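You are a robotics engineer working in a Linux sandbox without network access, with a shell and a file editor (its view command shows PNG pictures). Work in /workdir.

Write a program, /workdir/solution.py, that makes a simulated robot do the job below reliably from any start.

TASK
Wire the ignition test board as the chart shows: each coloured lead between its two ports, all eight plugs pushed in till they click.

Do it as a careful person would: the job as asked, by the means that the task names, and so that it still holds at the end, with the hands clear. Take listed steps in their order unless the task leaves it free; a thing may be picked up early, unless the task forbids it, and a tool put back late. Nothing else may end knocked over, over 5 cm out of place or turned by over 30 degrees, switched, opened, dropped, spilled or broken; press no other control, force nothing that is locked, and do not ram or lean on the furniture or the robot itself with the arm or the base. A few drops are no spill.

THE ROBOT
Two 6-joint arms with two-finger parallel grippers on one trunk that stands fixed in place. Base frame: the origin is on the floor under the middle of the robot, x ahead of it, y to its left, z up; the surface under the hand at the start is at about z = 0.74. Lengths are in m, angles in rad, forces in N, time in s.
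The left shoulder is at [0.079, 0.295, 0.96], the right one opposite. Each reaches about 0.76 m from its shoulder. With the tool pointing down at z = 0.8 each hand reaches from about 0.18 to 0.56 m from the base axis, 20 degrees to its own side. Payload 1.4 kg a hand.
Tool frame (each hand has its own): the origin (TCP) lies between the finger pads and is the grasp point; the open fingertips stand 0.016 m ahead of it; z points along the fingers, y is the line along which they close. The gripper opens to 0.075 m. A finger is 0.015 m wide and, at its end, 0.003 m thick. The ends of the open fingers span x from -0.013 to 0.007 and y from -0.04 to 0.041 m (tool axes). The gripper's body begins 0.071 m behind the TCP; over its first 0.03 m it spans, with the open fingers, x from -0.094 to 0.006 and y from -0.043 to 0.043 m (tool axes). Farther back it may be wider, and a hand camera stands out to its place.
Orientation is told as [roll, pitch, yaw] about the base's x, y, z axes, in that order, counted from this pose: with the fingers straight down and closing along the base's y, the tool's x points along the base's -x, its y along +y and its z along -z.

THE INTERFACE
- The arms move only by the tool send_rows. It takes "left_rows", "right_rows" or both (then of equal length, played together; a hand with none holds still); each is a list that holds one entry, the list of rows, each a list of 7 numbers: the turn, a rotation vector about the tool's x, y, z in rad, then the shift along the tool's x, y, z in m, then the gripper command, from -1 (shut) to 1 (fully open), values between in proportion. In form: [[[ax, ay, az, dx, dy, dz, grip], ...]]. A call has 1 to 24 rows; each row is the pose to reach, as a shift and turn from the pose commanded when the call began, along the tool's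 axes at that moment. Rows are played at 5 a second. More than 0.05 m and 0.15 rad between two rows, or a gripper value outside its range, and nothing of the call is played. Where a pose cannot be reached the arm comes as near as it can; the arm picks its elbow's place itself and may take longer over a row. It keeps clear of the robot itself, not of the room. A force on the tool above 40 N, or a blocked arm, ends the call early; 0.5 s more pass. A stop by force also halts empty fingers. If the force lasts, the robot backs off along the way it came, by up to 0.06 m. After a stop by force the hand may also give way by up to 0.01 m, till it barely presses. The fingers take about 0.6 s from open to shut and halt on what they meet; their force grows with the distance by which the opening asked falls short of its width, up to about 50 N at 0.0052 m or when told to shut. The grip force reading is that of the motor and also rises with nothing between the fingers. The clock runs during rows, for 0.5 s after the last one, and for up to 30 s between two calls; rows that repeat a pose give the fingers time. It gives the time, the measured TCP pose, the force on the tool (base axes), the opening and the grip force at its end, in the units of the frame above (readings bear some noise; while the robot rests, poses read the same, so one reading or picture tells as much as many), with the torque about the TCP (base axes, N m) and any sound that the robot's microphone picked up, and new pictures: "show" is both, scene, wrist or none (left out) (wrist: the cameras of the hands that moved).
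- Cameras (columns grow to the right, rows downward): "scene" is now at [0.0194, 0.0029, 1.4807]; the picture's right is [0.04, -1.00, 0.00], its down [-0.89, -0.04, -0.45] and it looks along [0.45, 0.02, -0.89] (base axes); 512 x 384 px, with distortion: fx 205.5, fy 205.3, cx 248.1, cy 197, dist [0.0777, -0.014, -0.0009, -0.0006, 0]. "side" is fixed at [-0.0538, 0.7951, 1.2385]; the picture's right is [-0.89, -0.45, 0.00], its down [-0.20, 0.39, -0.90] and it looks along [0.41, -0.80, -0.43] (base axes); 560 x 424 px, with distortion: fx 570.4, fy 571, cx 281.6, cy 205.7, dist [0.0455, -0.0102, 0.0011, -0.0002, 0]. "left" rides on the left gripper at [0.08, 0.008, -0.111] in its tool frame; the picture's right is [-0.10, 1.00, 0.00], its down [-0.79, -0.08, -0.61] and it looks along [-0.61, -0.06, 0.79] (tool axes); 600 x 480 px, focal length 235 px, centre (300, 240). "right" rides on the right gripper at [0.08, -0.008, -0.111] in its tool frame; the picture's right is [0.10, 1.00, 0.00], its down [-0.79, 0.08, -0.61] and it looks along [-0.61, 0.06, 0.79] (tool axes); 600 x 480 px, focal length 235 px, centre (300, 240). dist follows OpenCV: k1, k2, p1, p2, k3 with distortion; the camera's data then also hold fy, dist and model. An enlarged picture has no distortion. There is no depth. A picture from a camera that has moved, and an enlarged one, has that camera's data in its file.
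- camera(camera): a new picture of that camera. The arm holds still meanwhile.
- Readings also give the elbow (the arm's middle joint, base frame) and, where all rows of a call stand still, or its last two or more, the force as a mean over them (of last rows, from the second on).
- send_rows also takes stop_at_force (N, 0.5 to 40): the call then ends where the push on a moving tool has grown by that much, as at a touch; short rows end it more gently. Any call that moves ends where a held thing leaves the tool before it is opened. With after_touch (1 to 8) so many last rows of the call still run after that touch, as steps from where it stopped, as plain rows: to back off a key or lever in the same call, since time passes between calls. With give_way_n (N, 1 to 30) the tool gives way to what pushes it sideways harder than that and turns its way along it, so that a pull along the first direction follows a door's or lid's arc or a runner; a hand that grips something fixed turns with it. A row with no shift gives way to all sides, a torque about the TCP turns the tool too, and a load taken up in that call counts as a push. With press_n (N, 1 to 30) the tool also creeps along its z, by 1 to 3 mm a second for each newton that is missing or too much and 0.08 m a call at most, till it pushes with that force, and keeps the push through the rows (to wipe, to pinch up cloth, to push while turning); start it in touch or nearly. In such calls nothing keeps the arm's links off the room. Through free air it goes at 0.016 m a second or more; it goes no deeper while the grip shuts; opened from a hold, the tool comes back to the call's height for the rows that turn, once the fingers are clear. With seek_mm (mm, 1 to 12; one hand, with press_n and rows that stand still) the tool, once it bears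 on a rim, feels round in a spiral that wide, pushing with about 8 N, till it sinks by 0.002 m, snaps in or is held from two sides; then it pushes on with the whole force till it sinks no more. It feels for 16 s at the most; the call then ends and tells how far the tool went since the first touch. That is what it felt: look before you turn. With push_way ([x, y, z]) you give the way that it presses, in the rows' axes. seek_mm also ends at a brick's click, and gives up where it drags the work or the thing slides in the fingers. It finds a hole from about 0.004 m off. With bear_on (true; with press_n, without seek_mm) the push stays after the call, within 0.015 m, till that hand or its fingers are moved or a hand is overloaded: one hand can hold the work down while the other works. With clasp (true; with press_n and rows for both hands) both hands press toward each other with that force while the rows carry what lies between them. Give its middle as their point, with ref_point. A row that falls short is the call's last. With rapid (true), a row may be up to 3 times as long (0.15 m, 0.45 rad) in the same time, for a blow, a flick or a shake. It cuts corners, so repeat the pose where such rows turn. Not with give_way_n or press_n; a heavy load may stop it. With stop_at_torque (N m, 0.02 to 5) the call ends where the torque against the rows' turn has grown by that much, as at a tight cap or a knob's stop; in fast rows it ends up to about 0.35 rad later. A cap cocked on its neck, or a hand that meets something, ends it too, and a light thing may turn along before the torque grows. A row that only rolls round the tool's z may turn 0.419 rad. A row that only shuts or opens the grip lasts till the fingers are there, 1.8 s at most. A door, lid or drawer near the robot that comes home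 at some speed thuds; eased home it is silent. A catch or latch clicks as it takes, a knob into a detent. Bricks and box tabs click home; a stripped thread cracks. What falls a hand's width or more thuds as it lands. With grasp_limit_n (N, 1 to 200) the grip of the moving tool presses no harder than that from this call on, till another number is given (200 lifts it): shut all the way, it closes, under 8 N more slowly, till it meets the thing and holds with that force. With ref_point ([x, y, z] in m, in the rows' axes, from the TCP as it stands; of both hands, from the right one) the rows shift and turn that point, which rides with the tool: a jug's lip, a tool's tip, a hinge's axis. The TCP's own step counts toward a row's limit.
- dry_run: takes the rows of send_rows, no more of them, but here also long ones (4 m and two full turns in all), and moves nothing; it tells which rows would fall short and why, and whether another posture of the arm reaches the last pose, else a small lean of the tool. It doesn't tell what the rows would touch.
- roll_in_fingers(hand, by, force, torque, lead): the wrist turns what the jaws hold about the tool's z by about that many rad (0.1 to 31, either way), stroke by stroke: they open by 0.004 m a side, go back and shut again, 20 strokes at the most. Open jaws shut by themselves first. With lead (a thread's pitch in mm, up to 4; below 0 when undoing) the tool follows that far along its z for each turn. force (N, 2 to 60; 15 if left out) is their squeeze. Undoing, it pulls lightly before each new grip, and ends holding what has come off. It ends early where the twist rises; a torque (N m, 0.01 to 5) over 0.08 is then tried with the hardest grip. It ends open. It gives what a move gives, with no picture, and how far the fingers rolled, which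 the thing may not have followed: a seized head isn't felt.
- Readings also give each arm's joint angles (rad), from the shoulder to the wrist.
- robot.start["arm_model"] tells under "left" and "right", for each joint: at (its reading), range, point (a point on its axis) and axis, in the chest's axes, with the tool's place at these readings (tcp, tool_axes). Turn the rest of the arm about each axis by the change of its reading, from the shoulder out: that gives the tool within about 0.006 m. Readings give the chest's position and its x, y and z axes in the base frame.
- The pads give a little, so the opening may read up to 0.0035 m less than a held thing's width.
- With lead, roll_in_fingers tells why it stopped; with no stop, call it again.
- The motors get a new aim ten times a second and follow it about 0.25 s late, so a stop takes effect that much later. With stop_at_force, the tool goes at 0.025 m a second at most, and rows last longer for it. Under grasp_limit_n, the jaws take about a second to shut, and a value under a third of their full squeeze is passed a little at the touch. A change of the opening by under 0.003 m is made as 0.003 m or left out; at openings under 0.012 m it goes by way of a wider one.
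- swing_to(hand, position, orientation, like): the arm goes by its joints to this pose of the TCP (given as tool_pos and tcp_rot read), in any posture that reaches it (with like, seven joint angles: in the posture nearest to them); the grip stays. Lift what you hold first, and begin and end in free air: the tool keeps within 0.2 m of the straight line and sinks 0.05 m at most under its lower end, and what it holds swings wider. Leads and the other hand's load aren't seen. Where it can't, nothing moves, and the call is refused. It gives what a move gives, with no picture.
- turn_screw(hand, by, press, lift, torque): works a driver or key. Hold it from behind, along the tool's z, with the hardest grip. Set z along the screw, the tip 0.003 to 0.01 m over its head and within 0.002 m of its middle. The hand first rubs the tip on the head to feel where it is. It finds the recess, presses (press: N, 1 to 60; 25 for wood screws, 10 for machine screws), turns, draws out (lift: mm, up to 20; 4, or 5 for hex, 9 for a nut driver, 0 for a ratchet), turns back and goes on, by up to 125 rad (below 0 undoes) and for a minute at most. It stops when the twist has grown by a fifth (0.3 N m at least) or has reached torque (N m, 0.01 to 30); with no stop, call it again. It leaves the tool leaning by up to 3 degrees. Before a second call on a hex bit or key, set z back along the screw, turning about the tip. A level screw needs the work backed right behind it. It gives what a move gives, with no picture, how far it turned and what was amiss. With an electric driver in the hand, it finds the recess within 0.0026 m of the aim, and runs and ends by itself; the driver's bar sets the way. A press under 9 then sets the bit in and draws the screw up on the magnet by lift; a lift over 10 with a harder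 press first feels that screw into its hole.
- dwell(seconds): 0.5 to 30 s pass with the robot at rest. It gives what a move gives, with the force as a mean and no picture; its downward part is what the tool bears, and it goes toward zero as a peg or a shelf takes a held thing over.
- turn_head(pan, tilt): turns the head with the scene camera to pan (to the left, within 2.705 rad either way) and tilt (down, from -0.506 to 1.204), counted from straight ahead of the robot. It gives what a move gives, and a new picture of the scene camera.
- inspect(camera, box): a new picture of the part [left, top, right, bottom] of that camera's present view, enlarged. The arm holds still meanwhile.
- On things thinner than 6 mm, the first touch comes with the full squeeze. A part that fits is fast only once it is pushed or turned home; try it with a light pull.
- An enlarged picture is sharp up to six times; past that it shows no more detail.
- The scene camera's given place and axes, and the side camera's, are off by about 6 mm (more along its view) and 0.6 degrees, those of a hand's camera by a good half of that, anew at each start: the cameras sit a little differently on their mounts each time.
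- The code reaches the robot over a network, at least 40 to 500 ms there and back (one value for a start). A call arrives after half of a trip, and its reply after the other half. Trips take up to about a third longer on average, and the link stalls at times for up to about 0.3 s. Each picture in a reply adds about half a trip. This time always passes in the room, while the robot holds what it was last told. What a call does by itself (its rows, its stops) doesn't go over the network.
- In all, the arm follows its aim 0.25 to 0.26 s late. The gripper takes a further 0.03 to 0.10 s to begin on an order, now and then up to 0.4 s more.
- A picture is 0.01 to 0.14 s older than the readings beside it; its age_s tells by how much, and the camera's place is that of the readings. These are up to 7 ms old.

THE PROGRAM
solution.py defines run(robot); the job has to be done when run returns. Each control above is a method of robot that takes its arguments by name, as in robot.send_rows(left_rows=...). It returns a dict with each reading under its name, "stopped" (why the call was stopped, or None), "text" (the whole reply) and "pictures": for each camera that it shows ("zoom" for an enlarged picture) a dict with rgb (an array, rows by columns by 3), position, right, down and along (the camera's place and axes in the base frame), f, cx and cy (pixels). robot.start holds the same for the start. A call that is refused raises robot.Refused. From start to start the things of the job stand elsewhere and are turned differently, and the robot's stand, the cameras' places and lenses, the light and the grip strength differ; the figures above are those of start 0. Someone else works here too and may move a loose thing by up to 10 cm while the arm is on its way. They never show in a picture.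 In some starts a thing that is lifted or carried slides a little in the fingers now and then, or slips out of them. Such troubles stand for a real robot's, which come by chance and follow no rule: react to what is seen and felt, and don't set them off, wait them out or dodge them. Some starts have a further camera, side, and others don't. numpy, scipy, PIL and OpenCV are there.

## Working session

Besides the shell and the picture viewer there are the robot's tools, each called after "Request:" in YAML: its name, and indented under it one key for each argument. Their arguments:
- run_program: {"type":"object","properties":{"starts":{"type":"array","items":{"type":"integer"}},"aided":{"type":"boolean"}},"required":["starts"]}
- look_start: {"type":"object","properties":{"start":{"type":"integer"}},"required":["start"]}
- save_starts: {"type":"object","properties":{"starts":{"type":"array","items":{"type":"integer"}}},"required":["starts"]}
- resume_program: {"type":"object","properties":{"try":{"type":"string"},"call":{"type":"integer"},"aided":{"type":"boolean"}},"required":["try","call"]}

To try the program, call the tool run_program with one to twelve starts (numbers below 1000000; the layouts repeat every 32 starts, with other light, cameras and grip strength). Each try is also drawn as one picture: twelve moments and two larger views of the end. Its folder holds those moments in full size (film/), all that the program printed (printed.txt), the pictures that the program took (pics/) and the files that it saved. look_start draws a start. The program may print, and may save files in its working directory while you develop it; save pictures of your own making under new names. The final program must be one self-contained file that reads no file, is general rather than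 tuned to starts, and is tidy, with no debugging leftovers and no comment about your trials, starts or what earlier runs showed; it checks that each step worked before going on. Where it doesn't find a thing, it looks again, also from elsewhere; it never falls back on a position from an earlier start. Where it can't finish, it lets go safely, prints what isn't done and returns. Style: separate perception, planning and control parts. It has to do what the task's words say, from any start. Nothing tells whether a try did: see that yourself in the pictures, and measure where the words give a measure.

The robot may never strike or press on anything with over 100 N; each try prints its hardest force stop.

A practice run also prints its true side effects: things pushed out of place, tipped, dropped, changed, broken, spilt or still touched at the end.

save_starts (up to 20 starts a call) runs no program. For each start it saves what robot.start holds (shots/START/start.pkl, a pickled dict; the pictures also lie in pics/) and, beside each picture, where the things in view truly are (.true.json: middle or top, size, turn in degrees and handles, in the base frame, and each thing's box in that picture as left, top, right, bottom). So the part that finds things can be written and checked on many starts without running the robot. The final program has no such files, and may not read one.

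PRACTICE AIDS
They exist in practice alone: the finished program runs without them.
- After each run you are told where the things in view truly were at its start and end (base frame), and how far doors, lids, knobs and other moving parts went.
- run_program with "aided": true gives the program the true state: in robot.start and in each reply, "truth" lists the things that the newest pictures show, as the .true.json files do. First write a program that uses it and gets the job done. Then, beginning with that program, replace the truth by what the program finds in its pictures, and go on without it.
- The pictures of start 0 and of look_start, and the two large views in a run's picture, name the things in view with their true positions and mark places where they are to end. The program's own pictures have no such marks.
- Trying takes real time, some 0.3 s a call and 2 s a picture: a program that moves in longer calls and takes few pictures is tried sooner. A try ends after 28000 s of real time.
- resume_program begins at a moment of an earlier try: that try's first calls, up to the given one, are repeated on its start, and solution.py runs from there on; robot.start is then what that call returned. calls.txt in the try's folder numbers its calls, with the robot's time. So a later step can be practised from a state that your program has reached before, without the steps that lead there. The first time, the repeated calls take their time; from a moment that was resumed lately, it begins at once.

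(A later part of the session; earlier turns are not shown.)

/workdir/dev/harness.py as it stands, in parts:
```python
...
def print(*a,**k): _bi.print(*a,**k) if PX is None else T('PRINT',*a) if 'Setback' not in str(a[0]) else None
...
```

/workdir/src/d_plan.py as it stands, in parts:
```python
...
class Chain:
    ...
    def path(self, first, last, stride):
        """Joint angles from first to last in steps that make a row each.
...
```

View /workdir/dev/out.png

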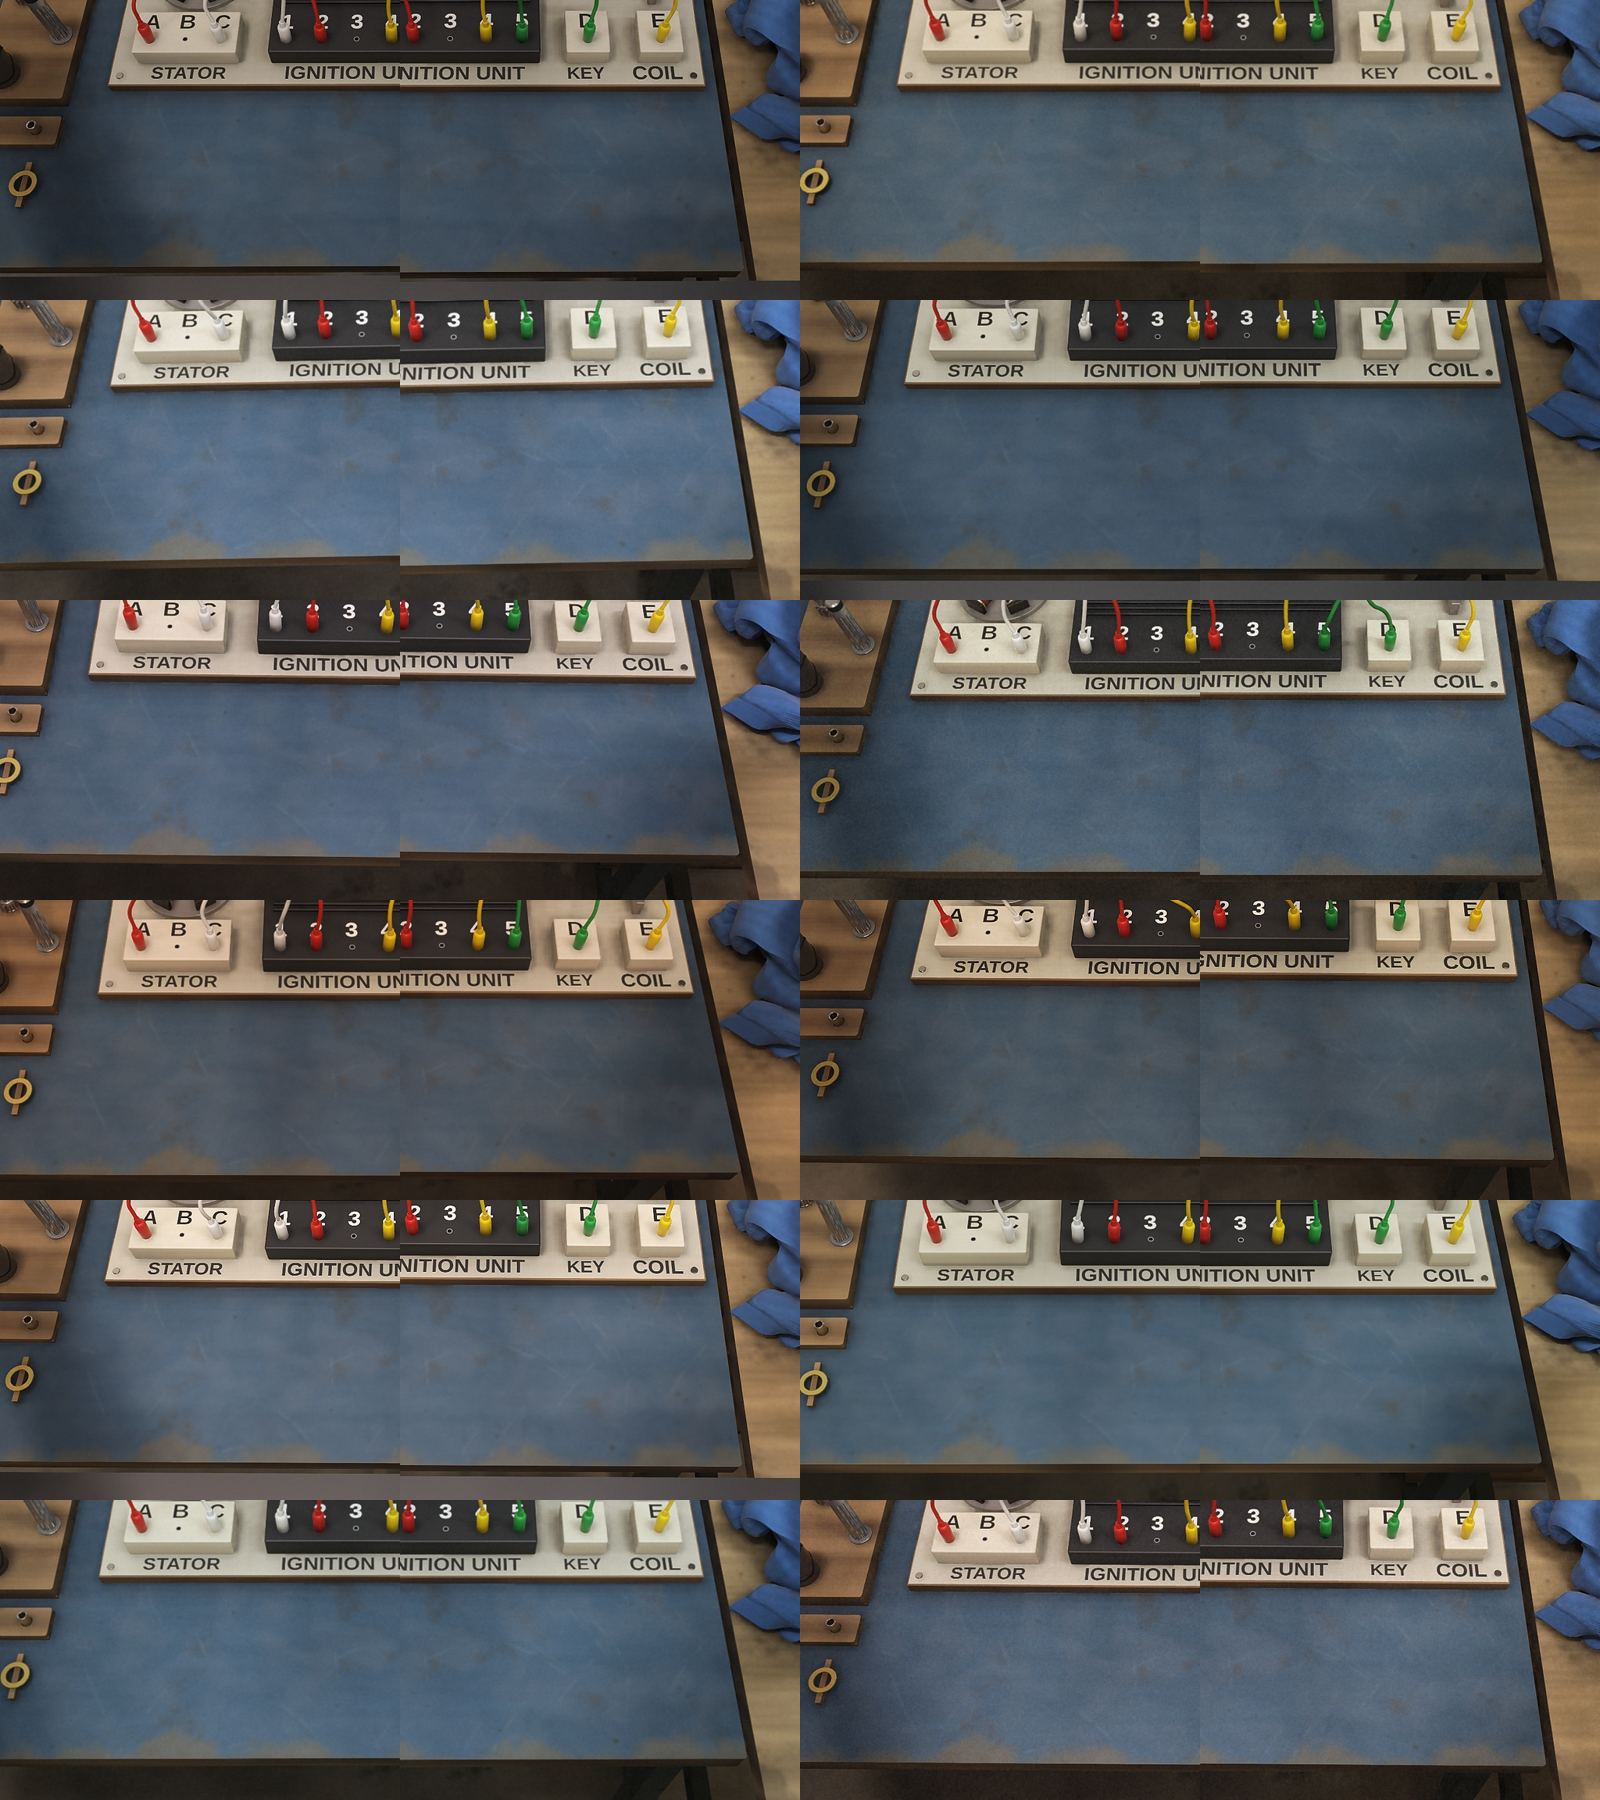

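Request:
run_program:
  starts: [396,397,398,399,400,401,402,403,404,405,406,407]
  aided: false

```text
start 396: the program ran to its end; ended at 599 s after 395 calls; force stops 0; side effects: none; picture: runs/065_start396/film.png
truly, at the start (base frame, m): red lead middle [0.363, 0.132, 0.742]; red bullet plug middle [0.374, 0.331, 0.746], turned -2.0 degrees; red bullet plug middle [0.353, -0.067, 0.746], turned 177.0 degrees; white lead middle [0.378, 0.115, 0.744]; white bullet plug middle [0.306, 0.253, 0.746], turned -145.0 degrees; white bullet plug middle [0.415, -0.04, 0.746], turned 10.0 degrees; yellow lead middle [0.423, 0.032, 0.742]; yellow bullet plug middle [0.424, 0.231, 0.746], turned 176.0 degrees; yellow bullet plug middle [0.423, -0.167, 0.746], turned 176.0 degrees; green lead middle [0.46, 0.032, 0.742]; green bullet plug middle [0.464, 0.191, 0.746], turned 0.0 degrees; green bullet plug middle [0.455, -0.126, 0.746], turned 10.0 degrees; thrust washer middle [0.382, 0.4, 0.748], turned 90.0 degrees; case dowel middle [0.44, 0.4, 0.754], turned 90.0 degrees; countershaft middle [0.55, 0.395, 0.795], turned 90.0 degrees; thrust washer middle [0.382, 0.45, 0.748], turned 90.0 degrees
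truly, at the end (base frame, m): red lead middle [0.546, 0.189, 0.885]; red bullet plug middle [0.533, 0.288, 0.786], turned -179.0 degrees; red bullet plug middle [0.533, 0.103, 0.786], turned -78.0 degrees; white lead middle [0.543, 0.168, 0.873]; white bullet plug middle [0.533, 0.212, 0.786], turned -157.0 degrees; white bullet plug middle [0.533, 0.141, 0.786], turned -67.0 degrees; yellow lead middle [0.548, -0.056, 0.883]; yellow bullet plug middle [0.533, 0.027, 0.786], turned -100.0 degrees; yellow bullet plug middle [0.533, -0.157, 0.786], turned 0.0 degrees; green lead middle [0.544, -0.037, 0.874]; green bullet plug middle [0.533, -0.011, 0.786], turned -142.0 degrees; green bullet plug middle [0.533, -0.08, 0.786], turned 31.0 degrees; shift drum middle [0.5, 0.445, 0.791], turned 90.0 degrees; thrust washer middle [0.382, 0.45, 0.748], turned 90.0 degrees; thrust washer middle [0.382, 0.4, 0.748], turned 90.0 degrees; countershaft middle [0.55, 0.395, 0.795], turned 90.0 degrees
Setback: the plug sits badly in the hand
All eight plugs have clicked into their ports.

start 397: the program ran to its end; ended at 477 s after 418 calls; force stops 0; side effects: none; picture: runs/065_start397/film.png
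truly, at the start (base frame, m): red lead middle [0.34, -0.015, 0.742]; red bullet plug middle [0.341, 0.184, 0.746], turned 8.0 degrees; red bullet plug middle [0.338, -0.214, 0.746], turned 179.0 degrees; white lead middle [0.379, 0.072, 0.742]; white bullet plug middle [0.383, 0.231, 0.746], turned 177.0 degrees; white bullet plug middle [0.376, -0.087, 0.746], turned 5.0 degrees; yellow lead middle [0.399, 0.014, 0.742]; yellow bullet plug middle [0.424, 0.212, 0.746], turned 171.0 degrees; yellow bullet plug middle [0.375, -0.183, 0.746], turned 155.0 degrees; green lead middle [0.459, 0.025, 0.742]; green bullet plug middle [0.46, 0.184, 0.746], turned 1.0 degrees; green bullet plug middle [0.459, -0.134, 0.746], turned 11.0 degrees; thrust washer middle [0.382, 0.35, 0.748], turned 90.0 degrees; case dowel middle [0.44, 0.35, 0.754], turned 90.0 degrees; thrust washer middle [0.382, 0.4, 0.748], turned 90.0 degrees; countershaft middle [0.55, 0.345, 0.795], turned 90.0 degrees
truly, at the end (base frame, m): red lead middle [0.55, 0.139, 0.884]; red bullet plug middle [0.533, 0.238, 0.786], turned 178.0 degrees; red bullet plug middle [0.533, 0.053, 0.786], turned -76.0 degrees; white lead middle [0.543, 0.115, 0.872]; white bullet plug middle [0.533, 0.162, 0.786], turned -179.0 degrees; white bullet plug middle [0.533, 0.091, 0.786], turned -75.0 degrees; yellow lead middle [0.548, -0.108, 0.883]; yellow bullet plug middle [0.533, -0.023, 0.786], turned -101.0 degrees; yellow bullet plug middle [0.533, -0.207, 0.786], turned 2.0 degrees; green lead middle [0.542, -0.091, 0.875]; green bullet plug middle [0.533, -0.061, 0.786], turned -148.0 degrees; green bullet plug middle [0.533, -0.13, 0.786], turned 16.0 degrees; shift drum middle [0.5, 0.395, 0.791],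 turned 90.0 degrees; thrust washer middle [0.382, 0.4, 0.748], turned 90.0 degrees; case dowel middle [0.44, 0.4, 0.754], turned 90.0 degrees; blue work t-shirt middle [0.518, -0.407, 0.783], its own corners (two of the hem, then the upper outer ends) [[0.635, -0.441, 0.742], [0.565, -0.3, 0.742], [0.514, -0.329, 0.749], [0.543, -0.449, 0.741]], the middle of its top edge [0.451, -0.303, 0.745], 12% lying open
All eight plugs have clicked into their ports.

start 398: the program ran to its end; ended at 683 s after 406 calls; force stops 0; side effects: none; picture: runs/065_start398/film.png
truly, at the start (base frame, m): red lead middle [0.37, 0.076, 0.742]; red bullet plug middle [0.385, 0.274, 0.746], turned 0.0 degrees; red bullet plug middle [0.354, -0.123, 0.746], turned 174.0 degrees; white lead middle [0.39, -0.054, 0.744]; white bullet plug middle [0.414, 0.103, 0.746], turned 162.0 degrees; white bullet plug middle [0.387, -0.212, 0.746], turned 3.0 degrees; yellow lead middle [0.405, 0.006, 0.743]; yellow bullet plug middle [0.37, 0.202, 0.746], turned -179.0 degrees; yellow bullet plug middle [0.424, -0.192, 0.746], turned 8.0 degrees; green lead middle [0.458, 0.005, 0.742]; green bullet plug middle [0.458, 0.164, 0.746], turned 1.0 degrees; green bullet plug middle [0.458, -0.154, 0.746], turned 7.0 degrees; thrust washer middle [0.382, 0.35, 0.748], turned 90.0 degrees; case dowel middle [0.44, 0.35, 0.754], turned 90.0 degrees; thrust washer middle [0.382, 0.4, 0.748], turned 90.0 degrees; case dowel middle [0.44, 0.4, 0.754], turned 90.0 degrees
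truly, at the end (base frame, m): red lead middle [0.548, 0.139, 0.885]; red bullet plug middle [0.533, 0.238, 0.786], turned 175.0 degrees; red bullet plug middle [0.533, 0.053, 0.786], turned -76.0 degrees; white lead middle [0.543, 0.118, 0.873]; white bullet plug middle [0.533, 0.162, 0.786], turned -157.0 degrees; white bullet plug middle [0.533, 0.091, 0.786], turned -78.0 degrees; yellow lead middle [0.548, -0.105, 0.882]; yellow bullet plug middle [0.533, -0.023, 0.786], turned -116.0 degrees; yellow bullet plug middle [0.533, -0.207, 0.786], turned 10.0 degrees; green lead middle [0.543, -0.092, 0.875]; green bullet plug middle [0.533, -0.061, 0.786], turned -148.0 degrees; green bullet plug middle [0.533, -0.13, 0.786], turned 9.0 degrees; shift drum middle [0.5, 0.395, 0.791], turned 90.0 degrees; thrust washer middle [0.382, 0.4, 0.748], turned 90.0 degrees; blue work t-shirt middle [0.519, -0.407, 0.783], its own corners (two of the hem, then the upper outer ends) [[0.635, -0.441, 0.742], [0.565, -0.299, 0.742], [0.514, -0.329, 0.749], [0.543, -0.449, 0.741]], the middle of its top edge [0.451, -0.303, 0.745], 12% lying open; thrust washer middle [0.382, 0.35, 0.748], turned 90.0 degrees
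All eight plugs have clicked into their ports.

start 399: the program ran to its end; ended at 507 s after 382 calls; force stops 0; side effects: none; picture: runs/065_start399/film.png
truly, at the start (base frame, m): red lead middle [0.304, 0.034, 0.743]; red bullet plug middle [0.346, 0.227, 0.746], turned -7.0 degrees; red bullet plug middle [0.295, -0.16, 0.746], turned -172.0 degrees; white lead middle [0.317, -0.05, 0.744]; white bullet plug middle [0.314, 0.109, 0.746], turned 11.0 degrees; white bullet plug middle [0.319, -0.209, 0.746], turned 178.0 degrees; yellow lead middle [0.311, -0.011, 0.742]; yellow bullet plug middle [0.293, 0.183, 0.746], turned 170.0 degrees; yellow bullet plug middle [0.354, -0.202, 0.746], turned -176.0 degrees; green lead middle [0.396, -0.003, 0.742]; green bullet plug middle [0.39, 0.156, 0.746], turned 3.0 degrees; green bullet plug middle [0.402, -0.162, 0.746], turned 14.0 degrees; thrust washer middle [0.332, 0.3, 0.748], turned 90.0 degrees; case dowel middle [0.39, 0.3, 0.754], turned 90.0 degrees; thrust washer middle [0.332, 0.35, 0.748], turned 90.0 degrees; countershaft middle [0.5, 0.295, 0.795], turned 90.0 degrees
truly, at the end (base frame, m): red lead middle [0.489, 0.091, 0.886]; red bullet plug middle [0.483, 0.188, 0.786], turned 157.0 degrees; red bullet plug middle [0.483, 0.003, 0.786], turned -80.0 degrees; white lead middle [0.496, 0.061, 0.871]; white bullet plug middle [0.483, 0.112, 0.786], turned 145.0 degrees; white bullet plug middle [0.483, 0.041, 0.786], turned -53.0 degrees; yellow lead middle [0.512, -0.156, 0.876]; yellow bullet plug middle [0.483, -0.073, 0.786], turned -121.0 degrees; yellow bullet plug middle [0.483, -0.257, 0.786], turned 4.0 degrees; green lead middle [0.491, -0.139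, 0.874]; green bullet plug middle [0.483, -0.111, 0.786], turned -116.0 degrees; green bullet plug middle [0.483, -0.18, 0.786], turned 2.0 degrees; blue work t-shirt middle [0.468, -0.457, 0.783], its own corners (two of the hem, then the upper outer ends) [[0.585, -0.491, 0.742], [0.515, -0.35, 0.742], [0.464, -0.379, 0.749], [0.493, -0.499, 0.741]], the middle of its top edge [0.401, -0.353, 0.745], 12% lying open; shift drum middle [0.45, 0.345, 0.791], turned 90.0 degrees; purple marked gear middle [0.32, 0.56, 0.748], turned 90.0 degrees; case dowel middle [0.39, 0.35, 0.754], turned 90.0 degrees
All eight plugs have clicked into their ports.

start 400: the program ran to its end; ended at 497 s after 329 calls; force stops 0; side effects: none; picture: runs/065_start400/film.png
truly, at the start (base frame, m): red lead middle [0.306, 0.036, 0.742]; red bullet plug middle [0.297, 0.235, 0.746], turned 11.0 degrees; red bullet plug middle [0.315, -0.163, 0.746], turned -178.0 degrees; white lead middle [0.336, 0.093, 0.742]; white bullet plug middle [0.336, 0.252, 0.746], turned 178.0 degrees; white bullet plug middle [0.336, -0.066, 0.746], turned 7.0 degrees; yellow lead middle [0.374, 0.092, 0.742]; yellow bullet plug middle [0.375, 0.291, 0.746], turned 177.0 degrees; yellow bullet plug middle [0.373, -0.107, 0.746], turned 161.0 degrees; green lead middle [0.407, 0.031, 0.742]; green bullet plug middle [0.405, 0.19, 0.746], turned 2.0 degrees; green bullet plug middle [0.41, -0.128, 0.746], turned 12.0 degrees; case dowel middle [0.39, 0.4, 0.754], turned 90.0 degrees; countershaft middle [0.5, 0.395, 0.795], turned 90.0 degrees; thrust washer middle [0.332, 0.4, 0.748], turned 90.0 degrees; shift drum middle [0.45, 0.445, 0.791], turned 90.0 degrees
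truly, at the end (base frame, m): red lead middle [0.49, 0.193, 0.886]; red bullet plug middle [0.483, 0.288, 0.786], turned 179.0 degrees; red bullet plug middle [0.483, 0.103, 0.786], turned -67.0 degrees; white lead middle [0.493, 0.166, 0.873]; white bullet plug middle [0.483, 0.212, 0.786], turned 176.0 degrees; white bullet plug middle [0.483, 0.141, 0.786], turned -41.0 degrees; yellow lead middle [0.497, -0.056, 0.883]; yellow bullet plug middle [0.483, 0.027, 0.786], turned -85.0 degrees; yellow bullet plug middle [0.483, -0.157, 0.786], turned 1.0 degrees; green lead middle [0.49, -0.041, 0.875]; green bullet plug middle [0.483, -0.011, 0.786], turned -102.0 degrees; green bullet plug middle [0.483, -0.08, 0.786], turned 32.0 degrees; shift drum middle [0.45, 0.445, 0.791], turned 90.0 degrees; thrust washer middle [0.332, 0.45, 0.748], turned 90.0 degrees; case dowel middle [0.39, 0.4, 0.754], turned 90.0 degrees; thrust washer middle [0.332, 0.4, 0.748], turned 90.0 degrees
All eight plugs have clicked into their ports.

start 401: the program ran to its end; ended at 491 s after 447 calls; force stops 0; side effects: none; picture: runs/065_start401/film.png
truly, at the start (base frame, m): red lead middle [0.305, -0.007, 0.742]; red bullet plug middle [0.317, 0.192, 0.746], turned 5.0 degrees; red bullet plug middle [0.293, -0.206, 0.746], turned 176.0 degrees; white lead middle [0.324, -0.032, 0.742]; white bullet plug middle [0.325, 0.127, 0.746], turned 178.0 degrees; white bullet plug middle [0.324, -0.191, 0.746], turned 6.0 degrees; yellow lead middle [0.357, -0.007, 0.742]; yellow bullet plug middle [0.351, 0.192, 0.746], turned 180.0 degrees; yellow bullet plug middle [0.363, -0.206, 0.746], turned 163.0 degrees; green lead middle [0.401, -0.062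, 0.742]; green bullet plug middle [0.403, 0.097, 0.746], turned 1.0 degrees; green bullet plug middle [0.4, -0.221, 0.746], turned 11.0 degrees; thrust washer middle [0.332, 0.3, 0.748], turned 90.0 degrees; case dowel middle [0.39, 0.3, 0.754], turned 90.0 degrees; countershaft middle [0.5, 0.295, 0.795], turned 90.0 degrees; shift drum middle [0.45, 0.345, 0.791], turned 90.0 degrees
truly, at the end (base frame, m): red lead middle [0.494, 0.092, 0.885]; red bullet plug middle [0.483, 0.188, 0.786], turned 174.0 degrees; red bullet plug middle [0.483, 0.003, 0.786], turned -89.0 degrees; white lead middle [0.491, 0.069, 0.873]; white bullet plug middle [0.483, 0.112, 0.786], turned -170.0 degrees; white bullet plug middle [0.483, 0.041, 0.786], turned -6.0 degrees; yellow lead middle [0.506, -0.155, 0.879]; yellow bullet plug middle [0.483, -0.073, 0.786], turned -97.0 degrees; yellow bullet plug middle [0.483, -0.257, 0.786], turned 1.0 degrees; green lead middle [0.489, -0.141, 0.875]; green bullet plug middle [0.483, -0.111, 0.786], turned -102.0 degrees; green bullet plug middle [0.483, -0.18, 0.786], turned 4.0 degrees; blue work t-shirt middle [0.468, -0.457, 0.783], its own corners (two of the hem, then the upper outer ends) [[0.585, -0.491, 0.742], [0.515, -0.35, 0.742], [0.464, -0.379, 0.749], [0.493, -0.499, 0.741]], the middle of its top edge [0.401, -0.353, 0.745], 12% lying open; shift drum middle [0.45, 0.345, 0.791], turned 90.0 degrees; case dowel middle [0.39, 0.35, 0.754], turned 90.0 degrees; thrust washer middle [0.332, 0.35, 0.748], turned 90.0 degrees
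All eight plugs have clicked into their ports.

start 402: the program ran to its end; ended at 459 s after 339 calls; force stops 0; side effects: none; picture: runs/065_start402/film.png
truly, at the start (base frame, m): red lead middle [0.304, 0.024, 0.742]; red bullet plug middle [0.304, 0.223, 0.746], turned 8.0 degrees; red bullet plug middle [0.303, -0.175, 0.746], turned 179.0 degrees; white lead middle [0.34, 0.01, 0.742]; white bullet plug middle [0.341, 0.169, 0.746], turned 178.0 degrees; white bullet plug middle [0.34, -0.149, 0.746], turned 7.0 degrees; yellow lead middle [0.371, 0.054, 0.742]; yellow bullet plug middle [0.373, 0.253, 0.746], turned 177.0 degrees; yellow bullet plug middle [0.369, -0.145, 0.746], turned 160.0 degrees; green lead middle [0.414, -0.035, 0.742]; green bullet plug middle [0.411, 0.124, 0.746], turned 3.0 degrees; green bullet plug middle [0.418, -0.194, 0.746], turned 13.0 degrees; thrust washer middle [0.332, 0.35, 0.748], turned 90.0 degrees; case dowel middle [0.39, 0.35, 0.754], turned 90.0 degrees; countershaft middle [0.5, 0.345, 0.795], turned 90.0 degrees; thrust washer middle [0.332, 0.4, 0.748], turned 90.0 degrees
truly, at the end (base frame, m): red lead middle [0.489, 0.143, 0.886]; red bullet plug middle [0.483, 0.238, 0.786], turned -178.0 degrees; red bullet plug middle [0.483, 0.053, 0.786], turned -77.0 degrees; white lead middle [0.487, 0.122, 0.875]; white bullet plug middle [0.483, 0.162, 0.786], turned -177.0 degrees; white bullet plug middle [0.483, 0.091, 0.786], turned -24.0 degrees; yellow lead middle [0.501, -0.114, 0.883]; yellow bullet plug middle [0.483, -0.023, 0.786], turned -145.0 degrees; yellow bullet plug middle [0.483, -0.207, 0.786], turned 4.0 degrees; green lead middle [0.489, -0.09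, 0.875]; green bullet plug middle [0.483, -0.061, 0.786], turned -97.0 degrees; green bullet plug middle [0.483, -0.13, 0.786], turned 21.0 degrees; shift drum middle [0.45, 0.395, 0.791], turned 90.0 degrees; blue work t-shirt middle [0.469, -0.407, 0.783], its own corners (two of the hem, then the upper outer ends) [[0.585, -0.441, 0.742], [0.515, -0.299, 0.742], [0.464, -0.329, 0.749], [0.493, -0.449, 0.741]], the middle of its top edge [0.401, -0.303, 0.745], 12% lying open; thrust washer middle [0.332, 0.4, 0.748], turned 90.0 degrees; case dowel middle [0.39, 0.35, 0.754], turned 90.0 degrees
Setback: lost sight of the white plug
All eight plugs have clicked into their ports.

start 403: the program ran to its end; ended at 621 s after 378 calls; force stops 0; side effects: none; picture: runs/065_start403/film.png
truly, at the start (base frame, m): red lead middle [0.341, 0.004, 0.742]; red bullet plug middle [0.34, 0.203, 0.746], turned 8.0 degrees; red bullet plug middle [0.34, -0.195, 0.746], turned 179.0 degrees; white lead middle [0.373, 0.14, 0.742]; white bullet plug middle [0.349, 0.297, 0.746], turned -173.0 degrees; white bullet plug middle [0.398, -0.018, 0.746], turned 16.0 degrees; yellow lead middle [0.413, 0.005, 0.742]; yellow bullet plug middle [0.412, 0.204, 0.746], turned 178.0 degrees; yellow bullet plug middle [0.414, -0.194, 0.746], turned 162.0 degrees; green lead middle [0.448, -0.007, 0.742]; green bullet plug middle [0.447, 0.152, 0.746], turned 2.0 degrees; green bullet plug middle [0.449, -0.166, 0.746], turned 12.0 degrees; thrust washer middle [0.382, 0.35, 0.748], turned 90.0 degrees; case dowel middle [0.44, 0.35, 0.754], turned 90.0 degrees; thrust washer middle [0.382, 0.4, 0.748], turned 90.0 degrees; case dowel middle [0.44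, 0.4, 0.754], turned 90.0 degrees
truly, at the end (base frame, m): red lead middle [0.547, 0.14, 0.885]; red bullet plug middle [0.533, 0.238, 0.786], turned 177.0 degrees; red bullet plug middle [0.533, 0.053, 0.786], turned -73.0 degrees; white lead middle [0.54, 0.121, 0.874]; white bullet plug middle [0.533, 0.162, 0.786], turned 174.0 degrees; white bullet plug middle [0.533, 0.091, 0.786], turned -10.0 degrees; yellow lead middle [0.549, -0.108, 0.883]; yellow bullet plug middle [0.533, -0.023, 0.786], turned -106.0 degrees; yellow bullet plug middle [0.533, -0.207, 0.786], turned -3.0 degrees; green lead middle [0.543, -0.09, 0.874]; green bullet plug middle [0.533, -0.061, 0.786], turned -143.0 degrees; green bullet plug middle [0.533, -0.13, 0.786], turned 4.0 degrees; shift drum middle [0.5, 0.395, 0.791], turned 90.0 degrees; thrust washer middle [0.382, 0.4, 0.748], turned 90.0 degrees; case dowel middle [0.44, 0.4, 0.754], turned 90.0 degrees; blue work t-shirt middle [0.518, -0.407, 0.783], its own corners (two of the hem, then the upper outer ends) [[0.635, -0.441, 0.742], [0.565, -0.3, 0.742], [0.514, -0.329, 0.749], [0.543, -0.449, 0.741]], the middle of its top edge [0.451, -0.303, 0.745], 12% lying open
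Setback: lost sight of the white plug
All eight plugs have clicked into their ports.

start 404: the program ran to its end; ended at 475 s after 389 calls; force stops 0; side effects: none; picture: runs/065_start404/film.png
truly, at the start (base frame, m): red lead middle [0.359, 0.101, 0.742]; red bullet plug middle [0.363, 0.3, 0.746], turned 7.0 degrees; red bullet plug middle [0.354, -0.098, 0.746], turned 178.0 degrees; white lead middle [0.385, 0.065, 0.742]; white bullet plug middle [0.388, 0.224, 0.746], turned 177.0 degrees; white bullet plug middle [0.383, -0.094, 0.746], turned 6.0 degrees; yellow lead middle [0.429, 0.107, 0.742]; yellow bullet plug middle [0.439, 0.306, 0.746], turned 175.0 degrees; yellow bullet plug middle [0.42, -0.091, 0.746], turned 157.0 degrees; green lead middle [0.448, -0.016, 0.742]; green bullet plug middle [0.436, 0.143, 0.746], turned 5.0 degrees; green bullet plug middle [0.459, -0.174, 0.746], turned 16.0 degrees; thrust washer middle [0.382, 0.4, 0.748], turned 90.0 degrees; case dowel middle [0.44, 0.4, 0.754], turned 90.0 degrees; thrust washer middle [0.382, 0.45, 0.748], turned 90.0 degrees; countershaft middle [0.55, 0.395, 0.795], turned 90.0 degrees
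truly, at the end (base frame, m): red lead middle [0.548, 0.19, 0.885]; red bullet plug middle [0.533, 0.288, 0.786], turned -178.0 degrees; red bullet plug middle [0.533, 0.103, 0.786], turned -67.0 degrees; white lead middle [0.542, 0.163, 0.872]; white bullet plug middle [0.533, 0.212, 0.786], turned 180.0 degrees; white bullet plug middle [0.533, 0.141, 0.786], turned -47.0 degrees; yellow lead middle [0.547, -0.057, 0.883]; yellow bullet plug middle [0.533, 0.027, 0.786], turned -100.0 degrees; yellow bullet plug middle [0.533, -0.157, 0.786], turned 5.0 degrees; green lead middle [0.543, -0.036, 0.874]; green bullet plug middle [0.533, -0.011, 0.786], turned -105.0 degrees; green bullet plug middle [0.533, -0.08, 0.786], turned 17.0 degrees; thrust washer middle [0.382, 0.45, 0.748], turned 90.0 degrees; shift drum middle [0.5, 0.445, 0.791], turned 90.0 degrees; thrust washer middle [0.382, 0.4, 0.748], turned 90.0 degrees; case dowel middle [0.44, 0.45, 0.754], turned 90.0 degrees
All eight plugs have clicked into their ports.

start 405: the program ran to its end; ended at 430 s after 373 calls; force stops 0; side effects: none; picture: runs/065_start405/film.png
truly, at the start (base frame, m): red lead middle [0.256, 0.038, 0.742]; red bullet plug middle [0.251, 0.237, 0.746], turned 10.0 degrees; red bullet plug middle [0.26, -0.161, 0.746], turned -180.0 degrees; white lead middle [0.285, 0.115, 0.742]; white bullet plug middle [0.292, 0.273, 0.746], turned 176.0 degrees; white bullet plug middle [0.278, -0.044, 0.746], turned 5.0 degrees; yellow lead middle [0.323, 0.043, 0.742]; yellow bullet plug middle [0.328, 0.242, 0.746], turned 176.0 degrees; yellow bullet plug middle [0.318, -0.156, 0.746], turned 159.0 degrees; green lead middle [0.361, 0.071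, 0.742]; green bullet plug middle [0.362, 0.23, 0.746], turned 1.0 degrees; green bullet plug middle [0.36, -0.088, 0.746], turned 11.0 degrees; thrust washer middle [0.282, 0.4, 0.748], turned 90.0 degrees; case dowel middle [0.34, 0.4, 0.754], turned 90.0 degrees; countershaft middle [0.45, 0.395, 0.795], turned 90.0 degrees; shift drum middle [0.4, 0.445, 0.791], turned 90.0 degrees
truly, at the end (base frame, m): red lead middle [0.46, 0.192, 0.881]; red bullet plug middle [0.433, 0.288, 0.786], turned 162.0 degrees; red bullet plug middle [0.433, 0.103, 0.786], turned -21.0 degrees; white lead middle [0.447, 0.162, 0.87]; white bullet plug middle [0.433, 0.141, 0.786], turned -62.0 degrees; yellow lead middle [0.456, -0.054, 0.879]; yellow bullet plug middle [0.433, 0.027, 0.786], turned -133.0 degrees; yellow bullet plug middle [0.433, -0.157, 0.786], turned 32.0 degrees; green lead middle [0.438, -0.042, 0.876]; green bullet plug middle [0.433, -0.011, 0.786], turned -120.0 degrees; green bullet plug middle [0.433, -0.08, 0.786], turned 34.0 degrees; shift drum middle [0.4, 0.445, 0.791], turned 90.0 degrees; countershaft middle [0.45, 0.395, 0.795], turned 90.0 degrees; blue work t-shirt middle [0.418, -0.357, 0.783], its own corners (two of the hem, then the upper outer ends) [[0.535, -0.391, 0.742], [0.465, -0.25, 0.742], [0.414, -0.279, 0.749], [0.443, -0.399, 0.741]], the middle of its top edge [0.351, -0.253, 0.745], 12% lying open; main shaft middle [0.5, 0.445, 0.803], turned 90.0 degrees; thrust washer middle [0.282, 0.45, 0.748], turned 90.0 degrees
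All eight plugs have clicked into their ports.

start 406: the program ran to its end; ended at 634 s after 406 calls; force stops 0; side effects: none; picture: runs/065_start406/film.png
truly, at the start (base frame, m): red lead middle [0.298, 0.09, 0.742]; red bullet plug middle [0.299, 0.289, 0.746], turned 8.0 degrees; red bullet plug middle [0.298, -0.109, 0.746], turned 179.0 degrees; white lead middle [0.335, 0.046, 0.742]; white bullet plug middle [0.336, 0.205, 0.746], turned 178.0 degrees; white bullet plug middle [0.335, -0.113, 0.746], turned 7.0 degrees; yellow lead middle [0.378, 0.014, 0.742]; yellow bullet plug middle [0.381, 0.214, 0.746], turned 177.0 degrees; yellow bullet plug middle [0.377, -0.184, 0.746], turned 160.0 degrees; green lead middle [0.41, 0.02, 0.742]; green bullet plug middle [0.41, 0.179, 0.746], turned 1.0 degrees; green bullet plug middle [0.409, -0.139, 0.746], turned 11.0 degrees; thrust washer middle [0.332, 0.35, 0.748], turned 90.0 degrees; case dowel middle [0.39, 0.35, 0.754], turned 90.0 degrees; countershaft middle [0.5, 0.345, 0.795], turned 90.0 degrees; shift drum middle [0.45, 0.395, 0.791], turned 90.0 degrees
truly, at the end (base frame, m): red lead middle [0.491, 0.139, 0.885]; red bullet plug middle [0.483, 0.238, 0.786], turned 176.0 degrees; red bullet plug middle [0.483, 0.053, 0.786], turned -109.0 degrees; white lead middle [0.486, 0.124, 0.875]; white bullet plug middle [0.483, 0.162, 0.786], turned -179.0 degrees; white bullet plug middle [0.483, 0.091, 0.786], turned -3.0 degrees; yellow lead middle [0.493, -0.106, 0.884]; yellow bullet plug middle [0.483, -0.023, 0.786], turned -65.0 degrees; yellow bullet plug middle [0.483, -0.207, 0.786], turned 8.0 degrees; green lead middle [0.489, -0.09, 0.875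]; green bullet plug middle [0.483, -0.061, 0.786], turned -97.0 degrees; green bullet plug middle [0.483, -0.13, 0.786], turned 19.0 degrees; shift drum middle [0.45, 0.395, 0.791], turned 90.0 degrees; blue work t-shirt middle [0.469, -0.407, 0.783], its own corners (two of the hem, then the upper outer ends) [[0.585, -0.441, 0.742], [0.515, -0.299, 0.742], [0.464, -0.329, 0.749], [0.493, -0.449, 0.741]], the middle of its top edge [0.401, -0.303, 0.745], 12% lying open; case dowel middle [0.39, 0.4, 0.754], turned 90.0 degrees; thrust washer middle [0.332, 0.4, 0.748], turned 90.0 degrees
Setback: the white plug lies out of reach
Setback: the plug sits badly in the hand
All eight plugs have clicked into their ports.

start 407: the program ran to its end; ended at 653 s after 493 calls; force stops 0; side effects: none; picture: runs/065_start407/film.png
truly, at the start (base frame, m): red lead middle [0.339, 0.101, 0.742]; red bullet plug middle [0.333, 0.3, 0.746], turned 11.0 degrees; red bullet plug middle [0.345, -0.098, 0.746], turned -179.0 degrees; white lead middle [0.377, 0.153, 0.743]; white bullet plug middle [0.356, 0.311, 0.746], turned -174.0 degrees; white bullet plug middle [0.406, -0.003, 0.746], turned 13.0 degrees; yellow lead middle [0.404, 0.188, 0.744]; yellow bullet plug middle [0.429, 0.384, 0.746], turned -178.0 degrees; yellow bullet plug middle [0.363, -0.007, 0.746], turned -5.0 degrees; green lead middle [0.451, 0.075, 0.742]; green bullet plug middle [0.454, 0.234, 0.746], turned 0.0 degrees; green bullet plug middle [0.449, -0.084, 0.746], turned 11.0 degrees; thrust washer middle [0.382, 0.45, 0.748], turned 90.0 degrees; case dowel middle [0.44, 0.45, 0.754], turned 90.0 degrees; thrust washer middle [0.382, 0.5, 0.748], turned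 90.0 degrees; countershaft middle [0.55, 0.445, 0.795], turned 90.0 degrees
truly, at the end (base frame, m): red lead middle [0.548, 0.24, 0.885]; red bullet plug middle [0.533, 0.338, 0.786], turned 170.0 degrees; red bullet plug middle [0.533, 0.153, 0.786], turned -67.0 degrees; white lead middle [0.541, 0.219, 0.873]; white bullet plug middle [0.533, 0.262, 0.786], turned -159.0 degrees; white bullet plug middle [0.533, 0.191, 0.786], turned -22.0 degrees; yellow lead middle [0.561, -0.047, 0.818]; yellow bullet plug middle [0.533, -0.107, 0.786], turned -156.0 degrees; yellow bullet plug middle [0.533, 0.077, 0.786], turned -34.0 degrees; green lead middle [0.544, 0.013, 0.874]; green bullet plug middle [0.533, 0.04, 0.786], turned -125.0 degrees; green bullet plug middle [0.533, -0.03, 0.786], turned 10.0 degrees; shift drum middle [0.5, 0.495, 0.791], turned 90.0 degrees; thrust washer middle [0.382, 0.45, 0.748], turned 90.0 degrees; thrust washer middle [0.382, 0.5, 0.748], turned 90.0 degrees; case dowel middle [0.44, 0.45, 0.754], turned 90.0 degrees
All eight plugs have clicked into their ports.
```

```bash
cd /workdir && python3 - <<'E'
import glob,os
from PIL import Image
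ims=[]
for s in range(396,408):
    fs=sorted(glob.glob(f'runs/065_start{s}/pics/*zoom*.png'))
    row=[Image.open(f).convert('RGB').crop((0,0,512,130)) for f in fs[-2:]]
    ims.append(row)
w=400
h=int(130*w/512)
sheet=Image.new('RGB',(w*4,h*6+500))
for i,row in enumerate(ims):
    for j,im in enumerate(row):
        sheet.paste(im.resize((w,h)),((i%2*2+j)*w,(i//2)*h))
for k,s in enumerate((405,407)):
    fs=sorted(glob.glob(f'runs/065_start{s}/film/*'))
    print([os.path.basename(f) for f in fs])
    im=Image.open(fs[-1]).convert('RGB');print(im.size)
sheet.save('dev/out.png');print(sheet.size)
E
```

```text
['00_0s.png', '01_28s.png', '02_56s.png', '03_80s.png', '04_103s.png', '05_128s.png', '06_163s.png', '07_199s.png', '08_252s.png', '09_296s.png', '10_368s.png', '11_430s.png']
(640, 400)
['00_0s.png', '01_32s.png', '02_55s.png', '03_84s.png', '04_122s.png', '05_168s.png', '06_212s.png', '07_266s.png', '08_335s.png', '09_436s.png', '10_540s.png', '11_653s.png']
(640, 400)
(1600, 1106)
```

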